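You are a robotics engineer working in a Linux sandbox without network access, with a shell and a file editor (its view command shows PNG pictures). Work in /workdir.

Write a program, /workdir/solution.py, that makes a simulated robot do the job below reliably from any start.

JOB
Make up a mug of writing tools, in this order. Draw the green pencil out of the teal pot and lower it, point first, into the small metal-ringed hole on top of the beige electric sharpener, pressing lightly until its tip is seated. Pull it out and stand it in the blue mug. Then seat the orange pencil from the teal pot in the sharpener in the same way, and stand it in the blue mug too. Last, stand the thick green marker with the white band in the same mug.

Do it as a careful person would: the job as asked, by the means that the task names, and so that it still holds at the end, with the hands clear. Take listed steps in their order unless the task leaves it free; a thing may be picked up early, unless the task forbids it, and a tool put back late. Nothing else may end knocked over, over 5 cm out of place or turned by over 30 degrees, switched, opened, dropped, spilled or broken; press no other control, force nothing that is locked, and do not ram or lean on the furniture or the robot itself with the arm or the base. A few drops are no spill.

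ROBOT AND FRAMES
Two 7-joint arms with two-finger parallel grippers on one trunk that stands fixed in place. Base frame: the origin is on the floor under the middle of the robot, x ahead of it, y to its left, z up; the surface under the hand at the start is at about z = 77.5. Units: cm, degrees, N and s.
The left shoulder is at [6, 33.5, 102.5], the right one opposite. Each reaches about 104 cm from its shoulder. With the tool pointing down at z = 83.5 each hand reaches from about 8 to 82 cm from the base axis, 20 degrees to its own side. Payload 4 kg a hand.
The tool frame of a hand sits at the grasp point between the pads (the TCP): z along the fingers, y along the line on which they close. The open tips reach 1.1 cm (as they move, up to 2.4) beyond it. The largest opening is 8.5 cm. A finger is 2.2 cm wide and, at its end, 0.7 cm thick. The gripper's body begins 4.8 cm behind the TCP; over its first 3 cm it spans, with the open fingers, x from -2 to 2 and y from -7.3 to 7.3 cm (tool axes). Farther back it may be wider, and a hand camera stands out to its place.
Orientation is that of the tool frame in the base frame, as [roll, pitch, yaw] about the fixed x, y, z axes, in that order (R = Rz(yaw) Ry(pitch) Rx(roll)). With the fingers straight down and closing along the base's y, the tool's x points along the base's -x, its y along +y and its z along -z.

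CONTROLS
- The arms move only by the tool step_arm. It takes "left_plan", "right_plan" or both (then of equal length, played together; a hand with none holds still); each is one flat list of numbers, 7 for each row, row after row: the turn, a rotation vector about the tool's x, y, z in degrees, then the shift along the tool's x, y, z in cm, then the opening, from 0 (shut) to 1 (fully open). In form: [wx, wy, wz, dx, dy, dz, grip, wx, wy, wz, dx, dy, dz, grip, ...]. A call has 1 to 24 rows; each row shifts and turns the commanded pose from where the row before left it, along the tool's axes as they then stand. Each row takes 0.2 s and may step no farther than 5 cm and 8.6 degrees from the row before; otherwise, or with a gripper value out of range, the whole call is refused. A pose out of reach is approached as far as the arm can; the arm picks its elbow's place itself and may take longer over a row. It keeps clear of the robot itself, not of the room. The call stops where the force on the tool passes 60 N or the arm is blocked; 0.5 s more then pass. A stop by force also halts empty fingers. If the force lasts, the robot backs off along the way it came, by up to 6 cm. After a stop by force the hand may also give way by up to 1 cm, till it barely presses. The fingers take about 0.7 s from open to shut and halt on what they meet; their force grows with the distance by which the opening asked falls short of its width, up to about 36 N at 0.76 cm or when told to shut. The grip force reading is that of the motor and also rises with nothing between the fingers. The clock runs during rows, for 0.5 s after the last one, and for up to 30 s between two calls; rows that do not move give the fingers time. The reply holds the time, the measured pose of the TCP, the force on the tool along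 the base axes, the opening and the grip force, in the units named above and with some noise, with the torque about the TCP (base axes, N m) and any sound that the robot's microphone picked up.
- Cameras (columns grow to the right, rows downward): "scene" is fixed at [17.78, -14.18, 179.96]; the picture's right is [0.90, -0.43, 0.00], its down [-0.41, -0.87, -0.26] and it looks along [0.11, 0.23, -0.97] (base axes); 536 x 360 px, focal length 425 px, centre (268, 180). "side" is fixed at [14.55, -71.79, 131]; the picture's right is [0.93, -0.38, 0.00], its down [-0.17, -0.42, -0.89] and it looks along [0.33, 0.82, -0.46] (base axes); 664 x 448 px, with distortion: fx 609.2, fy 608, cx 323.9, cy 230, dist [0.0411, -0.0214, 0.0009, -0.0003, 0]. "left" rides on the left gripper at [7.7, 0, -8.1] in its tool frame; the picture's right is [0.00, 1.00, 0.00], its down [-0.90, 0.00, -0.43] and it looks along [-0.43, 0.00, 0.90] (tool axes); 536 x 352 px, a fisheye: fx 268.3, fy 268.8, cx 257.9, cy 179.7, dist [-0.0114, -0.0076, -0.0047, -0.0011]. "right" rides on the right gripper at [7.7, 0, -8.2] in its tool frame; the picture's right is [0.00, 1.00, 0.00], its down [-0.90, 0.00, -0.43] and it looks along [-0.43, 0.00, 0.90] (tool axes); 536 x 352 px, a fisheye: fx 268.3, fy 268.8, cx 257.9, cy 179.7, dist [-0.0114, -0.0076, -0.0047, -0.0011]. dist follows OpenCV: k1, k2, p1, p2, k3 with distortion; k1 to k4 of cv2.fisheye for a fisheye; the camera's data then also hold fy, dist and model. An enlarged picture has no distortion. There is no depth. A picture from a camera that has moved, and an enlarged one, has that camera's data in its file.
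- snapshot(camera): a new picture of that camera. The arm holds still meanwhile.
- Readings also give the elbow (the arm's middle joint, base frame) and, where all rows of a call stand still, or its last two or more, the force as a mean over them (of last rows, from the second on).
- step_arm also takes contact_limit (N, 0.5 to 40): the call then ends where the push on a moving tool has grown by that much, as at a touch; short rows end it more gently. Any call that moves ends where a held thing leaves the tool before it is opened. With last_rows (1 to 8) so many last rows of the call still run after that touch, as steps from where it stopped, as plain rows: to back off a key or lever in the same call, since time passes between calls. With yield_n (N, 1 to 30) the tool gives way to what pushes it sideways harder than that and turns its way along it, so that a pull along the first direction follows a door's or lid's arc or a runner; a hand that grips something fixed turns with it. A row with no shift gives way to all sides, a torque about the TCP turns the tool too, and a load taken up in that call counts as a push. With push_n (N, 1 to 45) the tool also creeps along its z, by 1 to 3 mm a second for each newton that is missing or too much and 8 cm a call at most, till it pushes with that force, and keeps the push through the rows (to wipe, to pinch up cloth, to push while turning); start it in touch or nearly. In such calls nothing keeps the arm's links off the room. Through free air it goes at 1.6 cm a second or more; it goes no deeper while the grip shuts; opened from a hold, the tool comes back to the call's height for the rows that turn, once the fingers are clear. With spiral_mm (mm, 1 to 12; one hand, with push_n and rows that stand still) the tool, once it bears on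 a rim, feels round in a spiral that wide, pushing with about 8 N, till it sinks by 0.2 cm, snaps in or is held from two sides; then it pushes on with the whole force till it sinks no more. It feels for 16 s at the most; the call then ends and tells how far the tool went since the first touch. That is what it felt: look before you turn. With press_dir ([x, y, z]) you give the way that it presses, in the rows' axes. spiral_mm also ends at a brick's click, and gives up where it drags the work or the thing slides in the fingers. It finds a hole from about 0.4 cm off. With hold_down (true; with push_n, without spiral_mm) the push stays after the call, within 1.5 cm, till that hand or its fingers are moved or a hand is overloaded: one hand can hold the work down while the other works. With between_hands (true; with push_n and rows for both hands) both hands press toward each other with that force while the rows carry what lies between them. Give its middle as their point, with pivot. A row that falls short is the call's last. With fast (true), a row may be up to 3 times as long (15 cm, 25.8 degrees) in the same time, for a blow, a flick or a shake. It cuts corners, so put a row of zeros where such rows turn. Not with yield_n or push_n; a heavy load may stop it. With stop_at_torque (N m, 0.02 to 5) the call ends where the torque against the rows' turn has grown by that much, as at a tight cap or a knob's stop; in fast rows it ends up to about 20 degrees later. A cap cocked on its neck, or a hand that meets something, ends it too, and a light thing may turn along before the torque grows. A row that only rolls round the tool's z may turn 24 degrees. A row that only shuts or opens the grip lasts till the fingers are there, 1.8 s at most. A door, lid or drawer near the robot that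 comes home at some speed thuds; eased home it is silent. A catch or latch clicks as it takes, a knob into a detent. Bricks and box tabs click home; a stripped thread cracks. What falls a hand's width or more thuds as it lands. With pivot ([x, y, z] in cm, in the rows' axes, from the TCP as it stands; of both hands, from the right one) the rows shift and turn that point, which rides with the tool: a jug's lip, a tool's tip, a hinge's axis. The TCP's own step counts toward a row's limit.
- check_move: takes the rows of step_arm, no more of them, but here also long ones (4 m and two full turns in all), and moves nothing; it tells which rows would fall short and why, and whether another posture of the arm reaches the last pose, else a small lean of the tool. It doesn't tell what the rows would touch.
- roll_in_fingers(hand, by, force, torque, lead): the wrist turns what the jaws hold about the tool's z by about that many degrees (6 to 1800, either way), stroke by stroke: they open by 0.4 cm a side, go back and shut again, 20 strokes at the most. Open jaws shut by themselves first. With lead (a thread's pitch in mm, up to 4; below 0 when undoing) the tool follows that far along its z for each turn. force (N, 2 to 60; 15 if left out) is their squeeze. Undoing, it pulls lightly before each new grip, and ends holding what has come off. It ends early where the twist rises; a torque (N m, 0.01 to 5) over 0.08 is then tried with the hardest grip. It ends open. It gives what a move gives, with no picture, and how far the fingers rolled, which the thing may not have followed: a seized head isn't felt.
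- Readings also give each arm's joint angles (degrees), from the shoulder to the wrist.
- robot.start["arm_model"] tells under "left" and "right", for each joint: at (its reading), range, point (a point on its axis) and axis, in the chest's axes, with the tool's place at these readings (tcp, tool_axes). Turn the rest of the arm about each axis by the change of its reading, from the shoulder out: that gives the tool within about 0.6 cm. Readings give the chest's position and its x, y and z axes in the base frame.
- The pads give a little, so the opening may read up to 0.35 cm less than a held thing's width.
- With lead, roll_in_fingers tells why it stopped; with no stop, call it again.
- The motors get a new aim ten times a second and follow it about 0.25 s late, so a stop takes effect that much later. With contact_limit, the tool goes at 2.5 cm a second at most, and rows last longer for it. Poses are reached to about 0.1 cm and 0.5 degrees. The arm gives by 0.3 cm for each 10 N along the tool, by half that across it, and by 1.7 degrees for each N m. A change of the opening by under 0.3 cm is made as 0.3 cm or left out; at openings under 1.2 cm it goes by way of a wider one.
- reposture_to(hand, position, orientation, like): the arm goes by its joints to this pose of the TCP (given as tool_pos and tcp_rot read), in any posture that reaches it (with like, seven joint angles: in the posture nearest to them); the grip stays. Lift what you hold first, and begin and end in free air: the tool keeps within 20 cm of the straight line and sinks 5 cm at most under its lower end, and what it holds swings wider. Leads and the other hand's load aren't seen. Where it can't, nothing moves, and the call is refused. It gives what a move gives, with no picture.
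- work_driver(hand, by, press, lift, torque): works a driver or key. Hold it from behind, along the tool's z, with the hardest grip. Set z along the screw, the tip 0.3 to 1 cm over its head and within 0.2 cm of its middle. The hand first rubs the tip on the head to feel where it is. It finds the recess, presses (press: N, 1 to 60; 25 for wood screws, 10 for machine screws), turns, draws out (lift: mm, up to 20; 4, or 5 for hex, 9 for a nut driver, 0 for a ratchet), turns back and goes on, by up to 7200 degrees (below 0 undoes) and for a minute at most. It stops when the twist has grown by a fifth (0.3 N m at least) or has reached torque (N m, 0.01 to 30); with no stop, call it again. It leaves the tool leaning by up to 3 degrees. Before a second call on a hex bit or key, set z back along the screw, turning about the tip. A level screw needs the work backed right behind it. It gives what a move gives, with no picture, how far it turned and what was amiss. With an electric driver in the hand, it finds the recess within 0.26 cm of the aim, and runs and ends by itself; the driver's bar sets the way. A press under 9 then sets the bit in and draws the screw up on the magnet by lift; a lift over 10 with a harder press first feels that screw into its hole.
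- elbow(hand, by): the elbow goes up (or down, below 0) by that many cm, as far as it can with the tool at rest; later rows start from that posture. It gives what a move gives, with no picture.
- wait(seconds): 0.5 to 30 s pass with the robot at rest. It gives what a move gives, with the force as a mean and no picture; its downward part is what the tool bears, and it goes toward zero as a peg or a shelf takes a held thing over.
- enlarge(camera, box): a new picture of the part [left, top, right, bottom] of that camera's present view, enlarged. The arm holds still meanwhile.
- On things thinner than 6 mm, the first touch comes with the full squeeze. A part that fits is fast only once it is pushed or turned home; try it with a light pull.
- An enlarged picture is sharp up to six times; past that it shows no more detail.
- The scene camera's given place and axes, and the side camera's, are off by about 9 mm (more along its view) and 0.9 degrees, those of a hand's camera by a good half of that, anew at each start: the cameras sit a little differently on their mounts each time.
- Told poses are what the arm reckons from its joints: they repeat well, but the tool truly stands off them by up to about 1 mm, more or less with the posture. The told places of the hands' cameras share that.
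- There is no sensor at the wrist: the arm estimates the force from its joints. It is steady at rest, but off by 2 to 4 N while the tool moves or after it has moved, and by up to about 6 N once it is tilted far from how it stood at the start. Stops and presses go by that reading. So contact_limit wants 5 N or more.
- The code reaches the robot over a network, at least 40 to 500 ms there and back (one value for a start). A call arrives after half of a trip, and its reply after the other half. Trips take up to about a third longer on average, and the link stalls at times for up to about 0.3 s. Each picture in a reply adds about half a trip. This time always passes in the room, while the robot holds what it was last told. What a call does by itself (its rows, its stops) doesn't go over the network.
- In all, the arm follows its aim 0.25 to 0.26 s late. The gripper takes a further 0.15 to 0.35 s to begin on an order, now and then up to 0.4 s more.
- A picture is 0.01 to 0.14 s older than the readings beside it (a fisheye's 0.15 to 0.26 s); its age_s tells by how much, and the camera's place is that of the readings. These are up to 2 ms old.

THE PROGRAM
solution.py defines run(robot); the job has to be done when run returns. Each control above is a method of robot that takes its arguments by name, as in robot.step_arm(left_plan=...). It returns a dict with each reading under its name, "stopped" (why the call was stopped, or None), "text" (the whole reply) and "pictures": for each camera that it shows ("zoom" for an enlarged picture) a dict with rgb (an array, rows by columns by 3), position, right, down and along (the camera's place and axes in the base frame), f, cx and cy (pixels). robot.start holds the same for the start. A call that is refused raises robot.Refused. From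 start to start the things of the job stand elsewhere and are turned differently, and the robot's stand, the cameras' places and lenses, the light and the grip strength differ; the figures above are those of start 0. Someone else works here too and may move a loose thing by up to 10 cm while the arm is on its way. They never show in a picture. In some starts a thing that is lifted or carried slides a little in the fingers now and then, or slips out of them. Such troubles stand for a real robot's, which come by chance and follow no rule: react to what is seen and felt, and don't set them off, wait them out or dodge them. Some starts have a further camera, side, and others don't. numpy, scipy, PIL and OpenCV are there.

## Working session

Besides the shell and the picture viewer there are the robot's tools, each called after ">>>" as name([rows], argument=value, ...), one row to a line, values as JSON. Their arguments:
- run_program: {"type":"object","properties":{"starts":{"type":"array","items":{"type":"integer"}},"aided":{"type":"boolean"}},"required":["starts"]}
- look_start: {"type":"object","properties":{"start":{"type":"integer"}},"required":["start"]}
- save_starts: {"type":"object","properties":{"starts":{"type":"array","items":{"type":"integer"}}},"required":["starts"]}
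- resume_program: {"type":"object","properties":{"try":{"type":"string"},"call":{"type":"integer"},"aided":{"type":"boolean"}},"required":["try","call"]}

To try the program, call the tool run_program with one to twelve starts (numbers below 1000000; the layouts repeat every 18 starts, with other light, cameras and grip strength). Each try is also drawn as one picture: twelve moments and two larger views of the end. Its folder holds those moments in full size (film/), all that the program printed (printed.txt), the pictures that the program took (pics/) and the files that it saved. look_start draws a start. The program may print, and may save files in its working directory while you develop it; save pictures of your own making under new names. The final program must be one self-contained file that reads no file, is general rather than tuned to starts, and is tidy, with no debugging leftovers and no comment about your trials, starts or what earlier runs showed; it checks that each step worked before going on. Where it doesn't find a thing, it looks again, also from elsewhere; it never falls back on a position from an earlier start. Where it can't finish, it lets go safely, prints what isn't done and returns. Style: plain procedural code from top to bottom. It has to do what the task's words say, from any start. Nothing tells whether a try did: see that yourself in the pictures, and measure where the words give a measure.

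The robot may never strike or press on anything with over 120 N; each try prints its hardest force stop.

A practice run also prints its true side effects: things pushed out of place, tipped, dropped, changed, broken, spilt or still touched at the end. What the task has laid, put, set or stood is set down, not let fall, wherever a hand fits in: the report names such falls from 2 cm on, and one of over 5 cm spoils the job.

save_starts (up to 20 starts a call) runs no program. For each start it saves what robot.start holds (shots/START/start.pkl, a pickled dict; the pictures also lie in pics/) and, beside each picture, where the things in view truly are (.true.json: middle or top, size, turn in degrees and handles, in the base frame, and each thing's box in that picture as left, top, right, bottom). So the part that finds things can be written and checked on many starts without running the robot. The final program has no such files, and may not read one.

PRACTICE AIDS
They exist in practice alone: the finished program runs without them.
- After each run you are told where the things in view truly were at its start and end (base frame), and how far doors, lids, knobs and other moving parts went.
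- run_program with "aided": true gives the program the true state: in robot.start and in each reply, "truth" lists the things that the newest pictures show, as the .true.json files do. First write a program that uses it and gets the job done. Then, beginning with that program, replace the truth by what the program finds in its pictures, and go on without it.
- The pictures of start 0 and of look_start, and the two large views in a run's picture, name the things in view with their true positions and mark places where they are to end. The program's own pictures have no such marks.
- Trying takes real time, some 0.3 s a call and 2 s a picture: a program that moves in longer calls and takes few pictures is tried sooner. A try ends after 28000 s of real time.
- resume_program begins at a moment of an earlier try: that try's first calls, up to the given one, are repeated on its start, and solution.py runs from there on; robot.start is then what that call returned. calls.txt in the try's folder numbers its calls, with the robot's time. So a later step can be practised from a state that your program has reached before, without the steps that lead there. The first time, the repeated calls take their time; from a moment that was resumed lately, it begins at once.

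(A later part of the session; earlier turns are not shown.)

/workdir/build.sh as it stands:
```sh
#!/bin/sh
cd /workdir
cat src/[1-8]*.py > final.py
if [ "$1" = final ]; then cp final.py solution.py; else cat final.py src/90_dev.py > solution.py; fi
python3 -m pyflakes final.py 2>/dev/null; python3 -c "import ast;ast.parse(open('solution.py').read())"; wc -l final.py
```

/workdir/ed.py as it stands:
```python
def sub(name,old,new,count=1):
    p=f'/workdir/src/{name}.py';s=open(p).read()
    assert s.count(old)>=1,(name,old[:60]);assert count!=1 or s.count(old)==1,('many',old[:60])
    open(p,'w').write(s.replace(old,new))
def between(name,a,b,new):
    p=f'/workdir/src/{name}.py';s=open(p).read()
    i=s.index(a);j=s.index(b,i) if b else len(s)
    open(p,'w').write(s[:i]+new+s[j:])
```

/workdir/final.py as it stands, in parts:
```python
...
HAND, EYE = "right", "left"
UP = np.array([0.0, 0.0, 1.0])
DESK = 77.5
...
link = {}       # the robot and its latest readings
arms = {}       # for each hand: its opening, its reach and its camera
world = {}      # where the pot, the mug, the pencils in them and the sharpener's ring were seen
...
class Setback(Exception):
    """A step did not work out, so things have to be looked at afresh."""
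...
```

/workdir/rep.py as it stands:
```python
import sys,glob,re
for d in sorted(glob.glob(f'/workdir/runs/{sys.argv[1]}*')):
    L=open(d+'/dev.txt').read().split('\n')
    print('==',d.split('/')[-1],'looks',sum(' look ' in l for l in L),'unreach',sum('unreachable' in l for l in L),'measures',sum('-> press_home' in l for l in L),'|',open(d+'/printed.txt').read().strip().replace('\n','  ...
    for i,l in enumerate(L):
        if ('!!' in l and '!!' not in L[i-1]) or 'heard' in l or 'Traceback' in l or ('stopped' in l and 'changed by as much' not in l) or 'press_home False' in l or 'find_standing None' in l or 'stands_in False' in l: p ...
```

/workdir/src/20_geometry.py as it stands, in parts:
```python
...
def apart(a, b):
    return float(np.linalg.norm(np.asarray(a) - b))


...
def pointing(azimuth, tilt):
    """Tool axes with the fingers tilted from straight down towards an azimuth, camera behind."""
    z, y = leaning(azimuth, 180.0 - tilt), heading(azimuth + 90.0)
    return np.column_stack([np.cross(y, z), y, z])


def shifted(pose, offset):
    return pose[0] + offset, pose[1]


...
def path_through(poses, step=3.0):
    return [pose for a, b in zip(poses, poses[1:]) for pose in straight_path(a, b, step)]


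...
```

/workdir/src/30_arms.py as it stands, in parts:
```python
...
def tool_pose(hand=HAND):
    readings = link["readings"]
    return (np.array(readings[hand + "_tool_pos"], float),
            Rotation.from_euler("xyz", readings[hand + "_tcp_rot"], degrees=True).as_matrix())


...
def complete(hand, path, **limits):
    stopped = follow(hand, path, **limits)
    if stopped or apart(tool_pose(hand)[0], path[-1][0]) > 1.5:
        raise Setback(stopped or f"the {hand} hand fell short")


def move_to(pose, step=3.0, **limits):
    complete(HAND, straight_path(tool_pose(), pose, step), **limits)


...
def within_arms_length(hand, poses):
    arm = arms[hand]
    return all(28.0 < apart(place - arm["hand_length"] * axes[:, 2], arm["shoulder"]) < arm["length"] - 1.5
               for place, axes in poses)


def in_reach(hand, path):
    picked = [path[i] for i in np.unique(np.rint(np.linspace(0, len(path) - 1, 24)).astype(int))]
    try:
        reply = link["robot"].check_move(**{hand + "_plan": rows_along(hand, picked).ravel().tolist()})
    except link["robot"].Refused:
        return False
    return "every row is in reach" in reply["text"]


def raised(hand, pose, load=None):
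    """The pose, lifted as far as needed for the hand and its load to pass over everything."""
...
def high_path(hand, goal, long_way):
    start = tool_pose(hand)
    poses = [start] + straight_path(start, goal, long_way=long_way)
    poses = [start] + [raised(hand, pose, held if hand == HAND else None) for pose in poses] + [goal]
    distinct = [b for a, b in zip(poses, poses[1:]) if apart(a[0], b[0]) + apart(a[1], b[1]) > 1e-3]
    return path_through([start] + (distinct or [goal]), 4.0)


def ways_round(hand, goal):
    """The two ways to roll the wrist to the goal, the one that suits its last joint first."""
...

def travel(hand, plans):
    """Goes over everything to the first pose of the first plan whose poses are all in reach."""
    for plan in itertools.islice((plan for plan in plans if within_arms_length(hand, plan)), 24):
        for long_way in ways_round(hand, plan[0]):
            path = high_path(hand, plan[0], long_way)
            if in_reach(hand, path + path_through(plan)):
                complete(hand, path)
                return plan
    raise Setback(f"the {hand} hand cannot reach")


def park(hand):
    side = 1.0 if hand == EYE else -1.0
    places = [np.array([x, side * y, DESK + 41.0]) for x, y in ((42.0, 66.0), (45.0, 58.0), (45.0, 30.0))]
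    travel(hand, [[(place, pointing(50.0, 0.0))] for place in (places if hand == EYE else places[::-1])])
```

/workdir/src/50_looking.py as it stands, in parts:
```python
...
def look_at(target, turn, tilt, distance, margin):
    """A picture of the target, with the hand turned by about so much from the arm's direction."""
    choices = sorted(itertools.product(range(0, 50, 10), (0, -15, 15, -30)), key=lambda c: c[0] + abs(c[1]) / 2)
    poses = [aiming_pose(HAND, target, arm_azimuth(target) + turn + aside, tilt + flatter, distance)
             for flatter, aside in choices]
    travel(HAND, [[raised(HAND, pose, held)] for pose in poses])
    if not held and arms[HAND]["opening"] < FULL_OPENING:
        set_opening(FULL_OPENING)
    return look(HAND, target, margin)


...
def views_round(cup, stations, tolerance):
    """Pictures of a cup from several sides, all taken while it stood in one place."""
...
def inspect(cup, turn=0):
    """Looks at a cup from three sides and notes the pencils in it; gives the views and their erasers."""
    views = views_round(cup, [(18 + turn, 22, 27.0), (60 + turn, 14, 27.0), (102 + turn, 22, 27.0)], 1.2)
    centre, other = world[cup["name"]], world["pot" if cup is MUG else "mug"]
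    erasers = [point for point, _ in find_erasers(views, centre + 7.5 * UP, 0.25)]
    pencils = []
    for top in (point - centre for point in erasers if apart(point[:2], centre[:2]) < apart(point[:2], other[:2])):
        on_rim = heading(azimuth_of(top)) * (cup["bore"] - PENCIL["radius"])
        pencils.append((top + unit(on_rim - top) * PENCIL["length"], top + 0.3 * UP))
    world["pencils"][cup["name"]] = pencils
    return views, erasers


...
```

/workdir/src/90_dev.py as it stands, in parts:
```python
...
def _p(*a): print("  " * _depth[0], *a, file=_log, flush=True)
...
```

View /workdir/runs/006_start2/film.png

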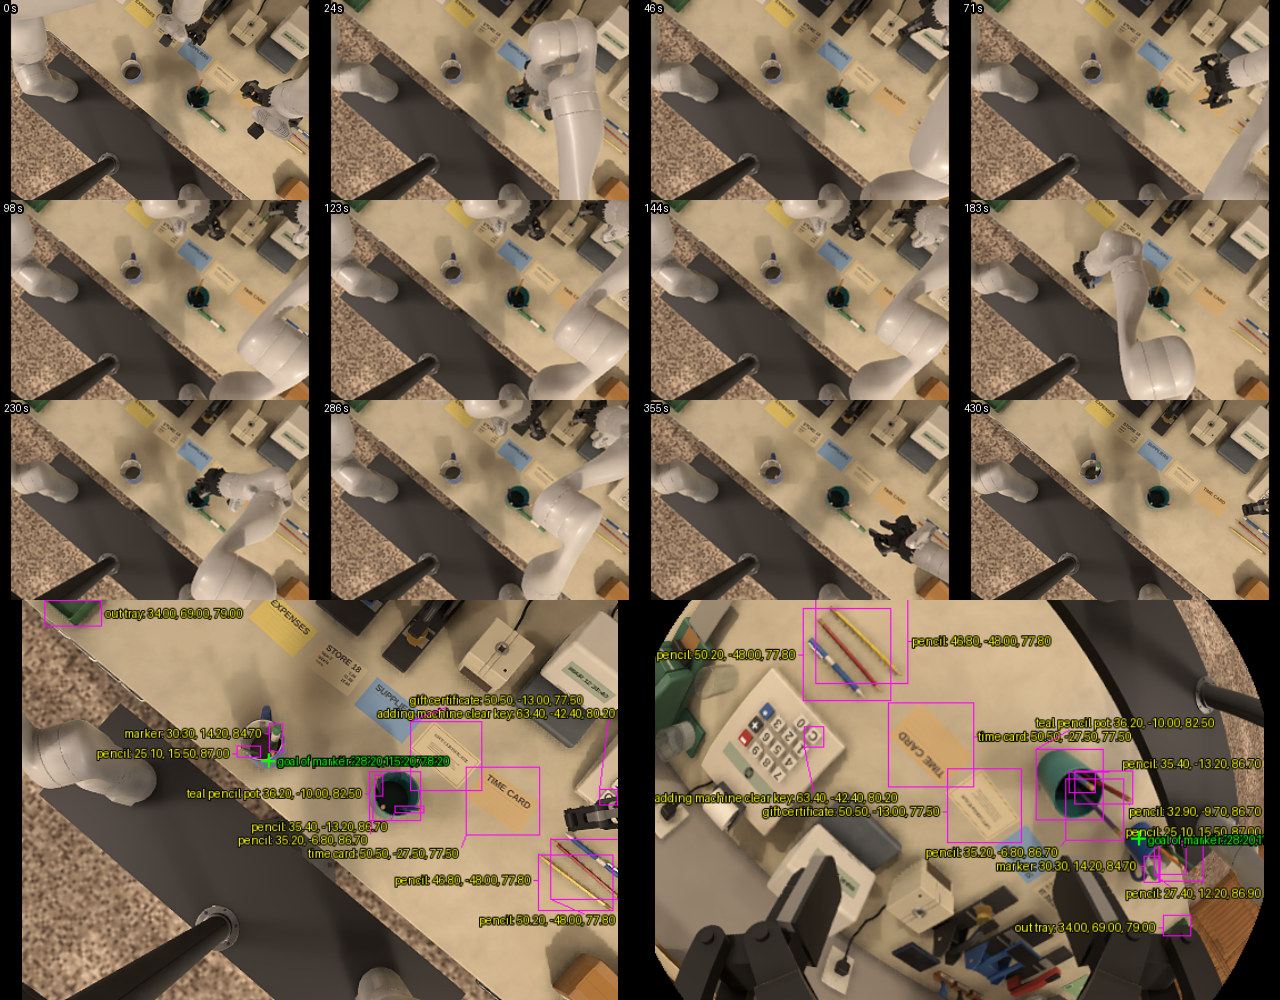

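```bash
cd /workdir && python3 - <<'E'
from ed import *
between('30_arms','def travel(','def park','''def first_route(hand, plans):
    for plan in plans:
        for long_way in ways_round(hand, plan[0]):
            path = high_path(hand, plan[0], long_way)
            if in_reach(hand, path + path_through(plan)):
                return plan, path
    return None


def unwind_arm():
    """Takes the working arm to an easy posture high over the desk."""
    move_to(shifted(raised(HAND, tool_pose(), held), 6.0 * UP))
    place, axes = EASY_PLACE + (UP * 8.0 if held else 0.0), pointing(80.0, 25.0)
    try:
        command("reposture_to", hand=HAND, position=place.tolist(), like=EASY_POSTURE,
                orientation=Rotation.from_matrix(axes).as_euler("xyz", degrees=True).tolist())
    except link["robot"].Refused as refusal:
        raise Setback(f"the arm cannot unwind: {refusal}")


def travel(hand, plans):
    """Goes over everything to the first pose of the first plan whose poses are all in reach."""
    plans = list(itertools.islice((plan for plan in plans if within_arms_length(hand, plan)), 24))
    if hand == HAND and abs(link["readings"][hand + "_joint angles"][2]) > 25.0:
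        command("elbow", hand=hand, by=25.0)
    route = first_route(hand, plans[:4])
    if plans and not route and hand == HAND:
        unwind_arm()
        route = first_route(hand, plans)
    if not route:
        raise Setback(f"the {hand} hand cannot reach")
    complete(hand, route[1])
    return route[0]


''')
sub('10_head','''POT = {''','''EASY_PLACE, EASY_POSTURE = np.array([42.0, -5.0, DESK + 32.0]), [20.0, 10.0, 0.0, 95.0, -20.0, 60.0, -120.0]

POT = {''')
sub('50_looking',"(0, -15, 15, -30))","(0, -15, 15, -30, -50))")
sub('50_looking','''    views = views_round(cup, [(18 + turn, 22, 27.0), (60 + turn, 14, 27.0), (102 + turn, 22, 27.0)], 1.2)
''','''    widest = np.interp(apart(world[cup["name"]][:2], arms[HAND]["shoulder"][:2]), [55.0, 82.0], [102.0, 55.0])
    turns = np.linspace(15.0, widest, 3) + turn
    views = views_round(cup, list(zip(turns, (22, 14, 22), (27.0,) * 3)), 1.2)
''')
sub('90_dev','def in_reach(','''_command = command
def command(name, **k):
    r = _command(name, **k)
    if name in ("elbow", "reposture_to"): _p("##", name, np.round(r["right_joint angles"]).astype(int), r["right_elbow"], r["right_tool_pos"], "t", r["clock"], r["stopped"])
    return r
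def in_reach(''')
E
./build.sh
```

```text
1116 final.py
```

>>> run_program(starts=[1014,2029,3026,4042])

```text
start 1014: the program ran to its end; ended at 515 s after 329 calls; force stops 0; side effects: none; picture: runs/007_start1014/film.png
truly, at the start (base frame, cm): pencil middle [38.7, -7.0, 86.7], turned -36.0 degrees; pencil sharpener hole top [70.0, -3.0, 82.5], turned -90.0 degrees; mug blue top [37.2, 38.5, 78.2], turned -37.0 degrees; pencil middle [38.7, -3.0, 86.7], turned 36.0 degrees; marker middle [34.0, -15.5, 78.2], turned 180.0 degrees; pencil middle [35.0, -8.2, 86.7], turned -108.0 degrees; pencil middle [32.6, -5.0, 86.7], turned 180.0 degrees; pencil middle [35.0, -1.8, 86.7], turned 108.0 degrees; teal pencil pot middle [36.0, -5.0, 82.5], turned 180.0 degrees; time card middle [50.5, -22.5, 77.5], turned -87.0 degrees; gift certificate middle [50.5, -8.0, 77.5], turned -92.0 degrees; store receipt middle [50.5, 20.5, 77.5], turned -88.0 degrees; mug middle [38.6, 37.4, 82.2], turned -37.0 degrees; index card middle [50.5, 6.5, 77.5], turned -90.0 degrees; pencil sharpener middle [70.0, -3.0, 82.5], turned -90.0 degrees; pencil middle [46.8, -43.0, 77.8], turned 2.0 degrees
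truly, at the end (base frame, cm): pencil middle [34.1, 39.1, 86.9], turned -103.0 degrees; pencil sharpener hole top [70.0, -3.0, 82.5], turned -90.0 degrees; mug blue top [37.2, 38.5, 78.2], turned -37.0 degrees; pencil middle [35.8, 35.7, 86.9], turned 56.0 degrees; marker middle [39.5, 37.9, 84.7], turned 79.0 degrees; pencil middle [35.1, -8.3, 86.7], turned -107.0 degrees; out tray middle [34.0, 74.0, 79.0], turned 0.0 degrees; time card middle [50.5, -22.5, 77.5], turned -87.0 degrees; thick envelope middle [53.0, 69.0, 77.8], turned -94.0 degrees; pencil middle [32.7, -5.1, 86.7], turned -179.0 degrees; pencil middle [46.8, -43.0, 77.8], turned 2.0 degrees; pencil middle [50.2, -43.0, 77.8], turned 178.0 degrees; adding machine clear key middle [63.4, -37.4, 80.2], slid to -0.0 (shut 0.0, open 0.3); pen middle [53.2, -43.0, 77.9], turned 0.0 degrees; pencil middle [35.0, -1.9, 86.7], turned 109.0 degrees; adding machine zero key middle [63.4, -40.5, 80.2], slid to -0.0 (shut 0.0, open 0.3)
truly, parts that move: adding machine clear key slides from 0 (shut) to 3 (open) mm: -0 at the start, -0 to -0 on the way, -0 at the end; seal embosser lever turns from 0 (shut) to 11 (open) degrees: -0 at the start, -0 to -0 on the way, -0 at the end; adding machine four key slides from 0 (shut) to 3 (open) mm: -0 at the start, -0 to -0 on the way, -0 at the end; adding machine one key slides from 0 (shut) to 3 (open) mm: -0 at the start, -0 to -0 on the way, -0 at the end; adding machine seven key slides from 0 (shut) to 3 (open) mm: -0 at the start, -0 to -0 on the way, -0 at the end; hole punch lever turns from 0 (shut) to 11 (open) degrees: -0 at the start, -0 to -0 on the way, -0 at the end; stapler lever turns from 0 (shut) to 11 (open) degrees: -0 at the start, -0 to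 -0 on the way, -0 at the end; adding machine zero key slides from 0 (shut) to 3 (open) mm: -0 at the start, -0 to -0 on the way, -0 at the end
marker: the marker did not get down into the mug
marker: the marker slid in the fingers
All three stand in the mug.

start 2029: the program ran to its end; ended at 369 s after 291 calls; force stops 0; side effects: none; picture: runs/007_start2029/film.png
truly, at the start (base frame, cm): pencil middle [38.7, -2.0, 86.7], turned -36.0 degrees; pencil sharpener hole top [70.0, 2.0, 82.5], turned -90.0 degrees; mug blue top [33.3, 42.7, 78.2], turned -93.0 degrees; pencil middle [38.7, 2.0, 86.7], turned 36.0 degrees; marker middle [34.0, -10.5, 78.2], turned 180.0 degrees; pencil middle [35.0, -3.2, 86.7], turned -108.0 degrees; pencil middle [32.6, 0.0, 86.7], turned 180.0 degrees; pencil middle [35.0, 3.2, 86.7], turned 108.0 degrees; time card middle [50.5, -17.5, 77.5], turned -87.0 degrees; teal pencil pot middle [36.0, 0.0, 82.5], turned 180.0 degrees; gift certificate middle [50.5, -3.0, 77.5], turned -92.0 degrees; store receipt middle [50.5, 25.5, 77.5], turned -88.0 degrees; index card middle [50.5, 11.5, 77.5], turned -90.0 degrees; pencil middle [46.8, -38.0, 77.8], turned 2.0 degrees; pencil middle [50.2, -38.0, 77.8], turned 178.0 degrees; mug middle [33.2, 40.9, 82.2], turned -93.0 degrees
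truly, at the end (base frame, cm): pencil middle [30.6, 44.1, 86.9], turned -88.0 degrees; pencil sharpener hole top [70.0, 2.0, 82.5], turned -90.0 degrees; mug blue top [33.3, 42.7, 78.2], turned -93.0 degrees; pencil middle [36.0, 41.2, 86.9], turned 21.0 degrees; marker middle [31.5, 41.3, 84.7], turned 79.0 degrees; pencil middle [46.8, -38.0, 77.8], turned 2.0 degrees; pencil middle [50.2, -38.0, 77.8], turned 178.0 degrees; pen middle [53.2, -38.0, 77.9], turned 0.0 degrees; adding machine clear key middle [63.4, -32.4, 80.2], slid to -0.0 (shut 0.0, open 0.3); pencil middle [35.0, -3.2, 86.7], turned -109.0 degrees; thick envelope middle [53.0, 74.0, 77.8], turned -94.0 degrees; adding machine zero key middle [63.4, -35.5, 80.2], slid to -0.0 (shut 0.0, open 0.3); out tray middle [34.0, 79.0, 79.0], turned 0.0 degrees; time card middle [50.5, -17.5, 77.5], turned -87.0 degrees; adding machine one key middle [66.4, -32.4, 80.9], slid to -0.0 (shut 0.0, open 0.3); fuel receipt middle [51.0, 54.0, 77.5], turned -86.0 degrees
truly, parts that move: adding machine clear key slides from 0 (shut) to 3 (open) mm: -0 at the start, -0 to -0 on the way, -0 at the end; adding machine one key slides from 0 (shut) to 3 (open) mm: -0 at the start, -0 to -0 on the way, -0 at the end; adding machine zero key slides from 0 (shut) to 3 (open) mm: -0 at the start, -0 to -0 on the way, -0 at the end; seal embosser lever turns from 0 (shut) to 11 (open) degrees: -0 at the start, -0 to -0 on the way, -0 at the end; adding machine four key slides from 0 (shut) to 3 (open) mm: -0 at the start, -0 to -0 on the way, -0 at the end; adding machine seven key slides from 0 (shut) to 3 (open) mm: -0 at the start, -0 to -0 on the way, -0 at the end; adding machine five key slides from 0 (shut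) to 3 (open) mm: -0 at the start, -0 to -0 on the way, -0 at the end; adding machine two key slides from 0 (shut) to 3 (open) mm: -0 at the start, -0 to -0 on the way, -0 at the end
All three stand in the mug.

start 3026: the program ran to its end; ended at 397 s after 309 calls; force stops 0; side effects: none; picture: runs/007_start3026/film.png
truly, at the start (base frame, cm): pencil middle [38.7, -12.0, 86.7], turned -36.0 degrees; pencil sharpener hole top [70.0, -8.0, 82.5], turned -90.0 degrees; mug blue top [28.2, 15.2, 78.2], turned 36.0 degrees; pencil middle [38.7, -8.0, 86.7], turned 36.0 degrees; marker middle [34.0, -20.5, 78.2], turned 180.0 degrees; pencil middle [34.9, -13.2, 86.7], turned -108.0 degrees; time card middle [50.5, -27.5, 77.5], turned -87.0 degrees; pencil middle [35.0, -6.8, 86.7], turned 108.0 degrees; pencil middle [32.6, -10.0, 86.7], turned 180.0 degrees; gift certificate middle [50.5, -13.0, 77.5], turned -92.0 degrees; teal pencil pot middle [36.0, -10.0, 82.5], turned 180.0 degrees; index card middle [50.5, 1.5, 77.5], turned -90.0 degrees; store receipt middle [50.5, 15.5, 77.5], turned -88.0 degrees; mug middle [29.7, 16.2, 82.2], turned 36.0 degrees; adding machine clear key middle [63.4, -42.4, 80.2], slid to -0.0 (shut 0.0, open 0.3); seal embosser lever middle [69.1, 7.0, 83.8], turned to -0.0 degrees (shut 0.0, open 11.0)
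truly, at the end (base frame, cm): pencil middle [25.1, 15.4, 86.9], turned -22.0 degrees; pencil sharpener hole top [70.0, -8.0, 82.5], turned -90.0 degrees; mug blue top [28.2, 15.2, 78.2], turned 36.0 degrees; pencil middle [27.3, 12.2, 86.9], turned 65.0 degrees; marker middle [30.5, 16.0, 84.7], turned 110.0 degrees; pencil middle [35.2, -13.3, 86.7], turned -109.0 degrees; pencil middle [32.9, -9.9, 86.7], turned 179.0 degrees; pencil middle [35.2, -6.9, 86.7], turned 107.0 degrees; out tray middle [34.0, 69.0, 79.0], turned 0.0 degrees; time card middle [50.5, -27.5, 77.5], turned -87.0 degrees; thick envelope middle [53.0, 64.0, 77.8], turned -94.0 degrees; teal pencil pot middle [36.2, -10.1, 82.5], turned 179.0 degrees; adding machine clear key middle [63.4, -42.4, 80.2], slid to -0.0 (shut 0.0, open 0.3); pencil middle [46.8, -48.0, 77.8], turned 2.0 degrees; gift certificate middle [50.5, -13.0, 77.5], turned -92.0 degrees; pencil middle [50.2, -48.0, 77.8], turned 178.0 degrees
truly, parts that move: adding machine clear key slides from 0 (shut) to 3 (open) mm: -0 at the start, -0 to -0 on the way, -0 at the end; seal embosser lever turns from 0 (shut) to 11 (open) degrees: -0 at the start, -0 to -0 on the way, -0 at the end; adding machine one key slides from 0 (shut) to 3 (open) mm: -0 at the start, -0 to -0 on the way, -0 at the end; adding machine zero key slides from 0 (shut) to 3 (open) mm: -0 at the start, -0 to -0 on the way, -0 at the end; adding machine four key slides from 0 (shut) to 3 (open) mm: -0 at the start, -0 to -0 on the way, -0 at the end; adding machine seven key slides from 0 (shut) to 3 (open) mm: -0 at the start, -0 to -0 on the way, -0 at the end; hole punch lever turns from 0 (shut) to 11 (open) degrees: -0 at the start, -0 to -0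 on the way, -0 at the end
All three stand in the mug.

start 4042: the program ran to its end; ended at 392 s after 309 calls; force stops 0; side effects: none; picture: runs/007_start4042/film.png
truly, at the start (base frame, cm): pencil middle [38.7, -7.0, 86.7], turned -36.0 degrees; pencil sharpener hole top [70.0, -3.0, 82.5], turned -90.0 degrees; mug blue top [31.8, 38.8, 78.2], turned 54.0 degrees; pencil middle [38.7, -3.0, 86.7], turned 36.0 degrees; marker middle [34.0, -15.5, 78.2], turned 180.0 degrees; pencil middle [35.0, -8.2, 86.7], turned -108.0 degrees; pencil middle [32.6, -5.0, 86.7], turned 180.0 degrees; pencil middle [35.0, -1.8, 86.7], turned 108.0 degrees; teal pencil pot middle [36.0, -5.0, 82.5], turned 180.0 degrees; gift certificate middle [50.5, -8.0, 77.5], turned -92.0 degrees; time card middle [50.5, -22.5, 77.5], turned -87.0 degrees; store receipt middle [50.5, 20.5, 77.5], turned -88.0 degrees; mug middle [32.9, 40.2, 82.2], turned 54.0 degrees; index card middle [50.5, 6.5, 77.5], turned -90.0 degrees; expense card middle [50.5, 35.0, 77.5], turned -93.0 degrees; pencil sharpener middle [70.0, -3.0, 82.5], turned -90.0 degrees
truly, at the end (base frame, cm): pencil middle [28.6, 38.6, 86.9], turned -85.0 degrees; pencil sharpener hole top [70.0, -3.0, 82.5], turned -90.0 degrees; mug blue top [31.8, 38.8, 78.2], turned 54.0 degrees; pencil middle [31.2, 35.7, 86.9], turned 74.0 degrees; marker middle [34.1, 38.9, 84.7], turned 90.0 degrees; pencil middle [35.1, -8.2, 86.7], turned -108.0 degrees; out tray middle [34.0, 74.0, 79.0], turned 0.0 degrees; thick envelope middle [53.0, 69.0, 77.8], turned -94.0 degrees; time card middle [50.5, -22.5, 77.5], turned -87.0 degrees; pencil middle [32.7, -5.0, 86.7], turned -180.0 degrees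; pencil middle [46.8, -43.0, 77.8], turned 2.0 degrees; pencil middle [50.2, -43.0, 77.8], turned 178.0 degrees; adding machine clear key middle [63.4, -37.4, 80.2], slid to -0.0 (shut 0.0, open 0.3); pen middle [53.2, -43.0, 77.9], turned 0.0 degrees; pencil middle [35.0, -1.8, 86.7], turned 108.0 degrees; adding machine zero key middle [63.4, -40.5, 80.2], slid to -0.0 (shut 0.0, open 0.3)
truly, parts that move: adding machine clear key slides from 0 (shut) to 3 (open) mm: -0 at the start, -0 to -0 on the way, -0 at the end; seal embosser lever turns from 0 (shut) to 11 (open) degrees: -0 at the start, -0 to -0 on the way, -0 at the end; adding machine four key slides from 0 (shut) to 3 (open) mm: -0 at the start, -0 to -0 on the way, -0 at the end; adding machine one key slides from 0 (shut) to 3 (open) mm: -0 at the start, -0 to -0 on the way, -0 at the end; adding machine seven key slides from 0 (shut) to 3 (open) mm: -0 at the start, -0 to -0 on the way, -0 at the end; hole punch lever turns from 0 (shut) to 11 (open) degrees: -0 at the start, -0 to -0 on the way, -0 at the end; stapler lever turns from 0 (shut) to 11 (open) degrees: -0 at the start, -0 to -0 on the way, -0 at the end; adding machine zero key slides from 0 (shut) to 3 (open) mm: -0 at the start, -0 to -0 on the way, -0 at the end
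marker: the marker did not get down into the mug
All three stand in the mug.
```

```bash
cd /workdir && python3 rep.py 007 | cut -c1-260; for s in 1014 4042; do echo "=== $s"; sed -n '/take_lying marker/,$p' runs/007_start$s/dev.txt | grep -v -E "find_cup|find_ring" | cut -c1-190 | sed 's/  */ /g' | head -62; done
```

```text
== 007_start1014 looks 68 unreach 0 measures 2 | marker: the marker did not get down into the mug / marker: the marker slid in the fingers / All three stand in the mug.
   323 !! stand_in Setback('the marker did not get down into the mug')
   341 !! stand_in Setback('the marker slid in the fingers')
== 007_start2029 looks 61 unreach 0 measures 2 | All three stand in the mug.
== 007_start3026 looks 62 unreach 0 measures 2 | All three stand in the mug.
== 007_start4042 looks 63 unreach 0 measures 2 | marker: the marker did not get down into the mug / All three stand in the mug.
   318 !! stand_in Setback('the marker did not get down into the mug')
=== 1014
 take_lying marker [[34.18 -8.67 78.25] [-0. -1. 0.]]
 mv r 2 [ 34.27 -17.67 100.5 ] az-88 t10 [ 58 9 25 107 5 71 -122] w 4.12 t 388.2 
 mv r 29 [ 34.12 -21.07 85.99] az90 t45 [ 8 36 38 135 -65 71 174] w 4.12 t 396.4 
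 look 55 right
 -> find_lying [[ 34.08 -15.07 78.25] [-0. -1. 0.]]
 mv r 10 [ 34.12 -20.94 81.23] az90 t45 [-18 40 2 135 -67 48 175] w 4.12 t 401.2 
 mv r 6 [ 34.16 -20.96 80.17] az90 t45 [-22 43 -4 135 -67 43 175] w 4.12 t 403.4 
 close_on marker [[34.08 -8.57 78.25] [-0. -1. 0.]] [1.00 7.00]
 mv r 2 [ 34.16 -20.96 80.18] az90 t45 [-22 43 -4 135 -67 43 175] w 1.6 t 405.2 
 look 56 right
 -> seen_aside [0.09 view [[34.03 -9.57 78.25] [ 34.08 -14.57 78.25]]]
 mv r 4 [ 34.15 -22.51 81.63] az90 t45 [-23 40 -2 134 -62 46 171] w 1.6 t 408.9 
 mv l 1 [ 42.01 65.96 118.51] az-22 t0 [-57 29 -33 46 16 108 163] w 8.52 t 410.3 
 stand_in mug
 mv r 29 [ 44.6 28.95 110.76] az122 t51 [ 40 56 6 28 -56 90 -108] w 1.6 t 418.4 
 look 57 right
 -> seen_aside [0.13 view [[41.99 31.12 98.79] [ 42.89 30.93 104.61]]]
 -> grip_is_unchanged True
 mv r 9 [ 40.92 36.27 101.52] az122 t51 [ 47 61 5 33 -56 78 -104] w 1.6 t 426.1 
 look 58 right
 -> cup_shift [-0.02 0.23 0. ]
 mv r 1 [ 40.97 36.51 101.51] az122 t51 [ 47 61 6 31 -55 79 -106] w 1.6 t 429.1 
 mv r 21 [40.9 36.48 97.43] az122 t51 [ 47 62 5 37 -56 74 -100] w 1.6 t 432.1 stopped in row 10 (right hand): the force on the tool changed by as much as was asked; the comma
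 mv r 5 [ 40.91 36.47 101.59] az122 t51 [ 47 61 5 32 -55 78 -105] w 1.6 t 433.9 
 !! stand_in Setback('the marker did not get down into the mug')
 mv l 1 [ 42. 65.96 118.49] az-22 t0 [-57 29 -33 46 16 108 163] w 8.52 t 435.4 
 stand_in mug
 mv r 9 [ 44.49 29.21 110.58] az122 t51 [ 44 56 23 27 -70 94 -107] w 1.6 t 439.3 
 look 59 right
 -> seen_aside [0.58 view [[41.75 31.29 98.62] [ 43.19 31.38 104.37]]]
 -> grip_is_unchanged False
 go_to_sharpener
 mv r 18 [ 68. -6.74 104.95] az61 t45 [ 30 36 39 80 -71 64 -91] w 1.6 t 446.1 
 mv l 22 [ 54.4 5.32 106.53] az-28 t35 [ -6 18 -49 98 32 38 151] w 8.52 t 451.8 
 measure_at_ring
 look 60 right
 look 61 left
 grip [ 7.17 -0.13 10.15] [-40.46 0.86 -40.56] tip-ring [-0.9 -1.93 5.1 ] ring [70. -2.95 87.6 ]
 -> go_to_sharpener 60.52
 mv l 22 [ 41.85 65.99 118.43] az-96 t0 [-57 30 -33 45 16 109 163] w 8.52 t 461.5 
 !! stand_in Setback('the marker slid in the fingers')
 mv l 1 [ 41.99 66.02 118.46] az-130 t0 [-57 30 -32 45 16 109 163] w 8.52 t 462.9 
 stand_in mug
 ## elbow [ 17 32 15 79 -57 54 -96] [27.89, -26.99, 137.9] [67.96, -6.65, 104.98] t 465.1 None
 mv r 18 [ 44.1 28.21 110.22] az121 t53 [ 38 52 -2 37 -51 84 -103] w 1.6 t 470.0 
 look 62 right
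 -> seen_aside [0.04 view [[41.41 31.02 98.21] [ 42.31 30.58 104.12]]]
 -> grip_is_unchanged True
 mv r 9 [ 40.72 35.47 101.28] az121 t52 [ 44 59 -2 39 -51 74 -100] w 1.6 t 477.7 
 look 63 right
 -> cup_shift [-0.02 0.05 0. ]
 mv r 1 [ 40.66 35.53 101.4 ] az121 t53 [ 44 59 -2 39 -51 74 -100] w 1.6 t 480.7 
 mv r 21 [40.63 35.53 90.93] az121 t53 [ 43 64 -5 48 -53 65 -89] w 1.6 t 485.7 
 mv r 7 [40.64 35.51 89.99] az121 t53 [ 43 64 -5 48 -53 64 -88] w 1.6 t 488.0 
 look 64 right
 -> cup_shift [ 0.3 -0.45 0. ]
 mv r 2 [40.64 35.51 90.01] az121 t53 [ 43 64 -5 48 -53 64 -88] w 3.08 t 491.8 
 mv r 10 [42.87 32.89 98.83] az120 t53 [ 41 59 -2 44 -52 73 -95] w 3.08 t 494.6 
 locate marker [mug] [37.43 38.34 87. ]
 inspect mug 0
 mv r 8 [ 36.19 28.62 104.57] az81 t22 [ 71 39 24 56 -26 69 -148] w 3.08 t 497.5 
 mv r 2 [ 36.04 28.73 104.57] az81 t22 [ 71 40 24 55 -26 69 -148] w 8.52 t 499.4 
=== 4042
 take_lying marker [[33.99 -8.81 78.25] [-0. -1. 0.]]
 mv r 2 [ 34.22 -17.8 100.46] az-88 t10 [ 57 8 24 107 6 71 -122] w 4.12 t 312.7 
 mv r 29 [ 33.93 -21.22 86.02] az90 t45 [ 6 36 36 135 -65 70 174] w 4.12 t 319.9 
 look 53 right
 -> find_lying [[ 33.89 -15.21 78.25] [-0. -1. 0.]]
 mv r 10 [ 33.96 -21.11 81.06] az90 t45 [-20 41 0 135 -66 46 175] w 4.12 t 323.9 
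 mv r 6 [ 33.91 -21.13 80.07] az90 t45 [-25 43 -7 135 -66 41 175] w 4.12 t 325.7 
 close_on marker [[33.89 -8.71 78.25] [-0. -1. 0.]] [1.00 7.00]
 mv r 2 [ 33.91 -21.13 80.07] az90 t45 [-25 43 -7 135 -66 41 175] w 1.6 t 327.3 
 look 54 right
 -> seen_aside [0.17 view [[34.1 -9.71 78.25] [ 34.02 -14.71 78.25]]]
 mv r 4 [ 33.95 -22.57 81.54] az90 t45 [-32 41 -12 134 -58 40 167] w 1.6 t 330.0 
 mv l 1 [ 41.94 65.99 118.5 ] az76 t0 [-57 30 -34 46 17 108 162] w 8.52 t 330.9 
 stand_in mug
 mv r 29 [ 39.46 29.92 110.48] az126 t51 [ 41 52 -5 36 -46 86 -107] w 1.6 t 338.3 
 look 55 right
 -> seen_aside [0.12 view [[36.53 31.68 98.41] [ 37.6 31.64 104.31]]]
 -> grip_is_unchanged True
 mv r 8 [ 35.79 36.88 101.63] az126 t50 [ 47 58 -6 39 -46 74 -104] w 1.6 t 345.0 
 look 56 right
 -> cup_shift [-0.14 0.16 0. ]
 mv r 1 [ 35.56 37.01 101.55] az126 t51 [ 47 58 -6 39 -46 74 -104] w 1.6 t 347.1 
 mv r 21 [35.53 37. 98.68] az126 t51 [ 47 59 -6 42 -46 71 -100] w 1.6 t 349.2 stopped in row 8 (right hand): the force on the tool changed by as much as was asked; the comman
 mv r 3 [ 35.68 37. 101.56] az126 t51 [ 47 58 -6 39 -46 74 -104] w 1.6 t 350.4 
 !! stand_in Setback('the marker did not get down into the mug')
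 mv l 1 [ 41.98 66. 118.49] az76 t0 [-57 30 -34 46 17 108 162] w 8.52 t 351.4 
 stand_in mug
 mv r 9 [ 39.51 30.05 110.72] az126 t50 [ 41 52 -6 34 -45 86 -108] w 1.6 t 354.0 
 look 57 right
 -> seen_aside [0.15 view [[36.57 31.7 98.63] [ 37.65 31.72 104.54]]]
 -> grip_is_unchanged True
 mv r 9 [ 35.64 37.15 101.6 ] az126 t51 [ 47 58 -7 39 -45 74 -104] w 1.6 t 360.8 
 look 58 right
 -> cup_shift [-0.02 0.05 0. ]
 mv r 1 [ 35.55 37.02 101.63] az126 t51 [ 47 58 -7 39 -45 73 -104] w 1.6 t 362.9 
 mv r 21 [35.45 37.01 91.32] az126 t51 [ 46 63 -9 48 -47 64 -94] w 1.6 t 367.7 
 mv r 8 [35.55 37.09 90.2 ] az126 t51 [ 46 64 -9 48 -47 63 -93] w 1.6 t 369.9 
 look 59 right
 -> cup_shift [0.05 0.16 0. ]
 mv r 2 [35.53 37.07 90.2 ] az126 t51 [ 46 64 -9 48 -47 63 -93] w 3.08 t 372.8 
 mv r 10 [38.02 35.06 99.13] az126 t50 [ 44 60 -8 40 -45 74 -101] w 3.08 t 375.9 
 locate marker [mug] [31.76 39.15 87. ]
 inspect mug 0
 mv r 7 [ 31.14 29.38 104.63] az85 t22 [ 73 36 17 60 -21 65 -150] w 3.08 t 378.0 
 mv r 2 [ 31.03 29.51 104.52] az85 t22 [ 73 37 17 60 -21 65 -150] w 8.52 t 379.8 
 look 60 right
 mv r 2 [ 32.36 31.42 105.82] az96 t14 [ 68 50 15 29 -20 90 -146] w 8.52 t 382.5 
 look 61 right
 mv r 4 [ 36.56 30.58 104.63] az119 t22 [ 57 53 6 28 -25 90 -117] w 8.52 t 385.6 
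 look 62 right
 -> inspect [[view view view] [[30.89 34.1 95.16] [27.05 38.48 95.11]]]
 pencils [31.92 38.78 87. ] [array([-1. , -4.7, 8.5]), array([-4.9, -0.3, 8.4])]
 -> marker_stands_in True
 -> locate [mug None]
 -> bring_to_mug True
 mv r 21 [ 45.12 -29.96 118.78] az-40 t0 [ 29 12 34 68 -7 101 -127] w 8.52 t 391.9 
```

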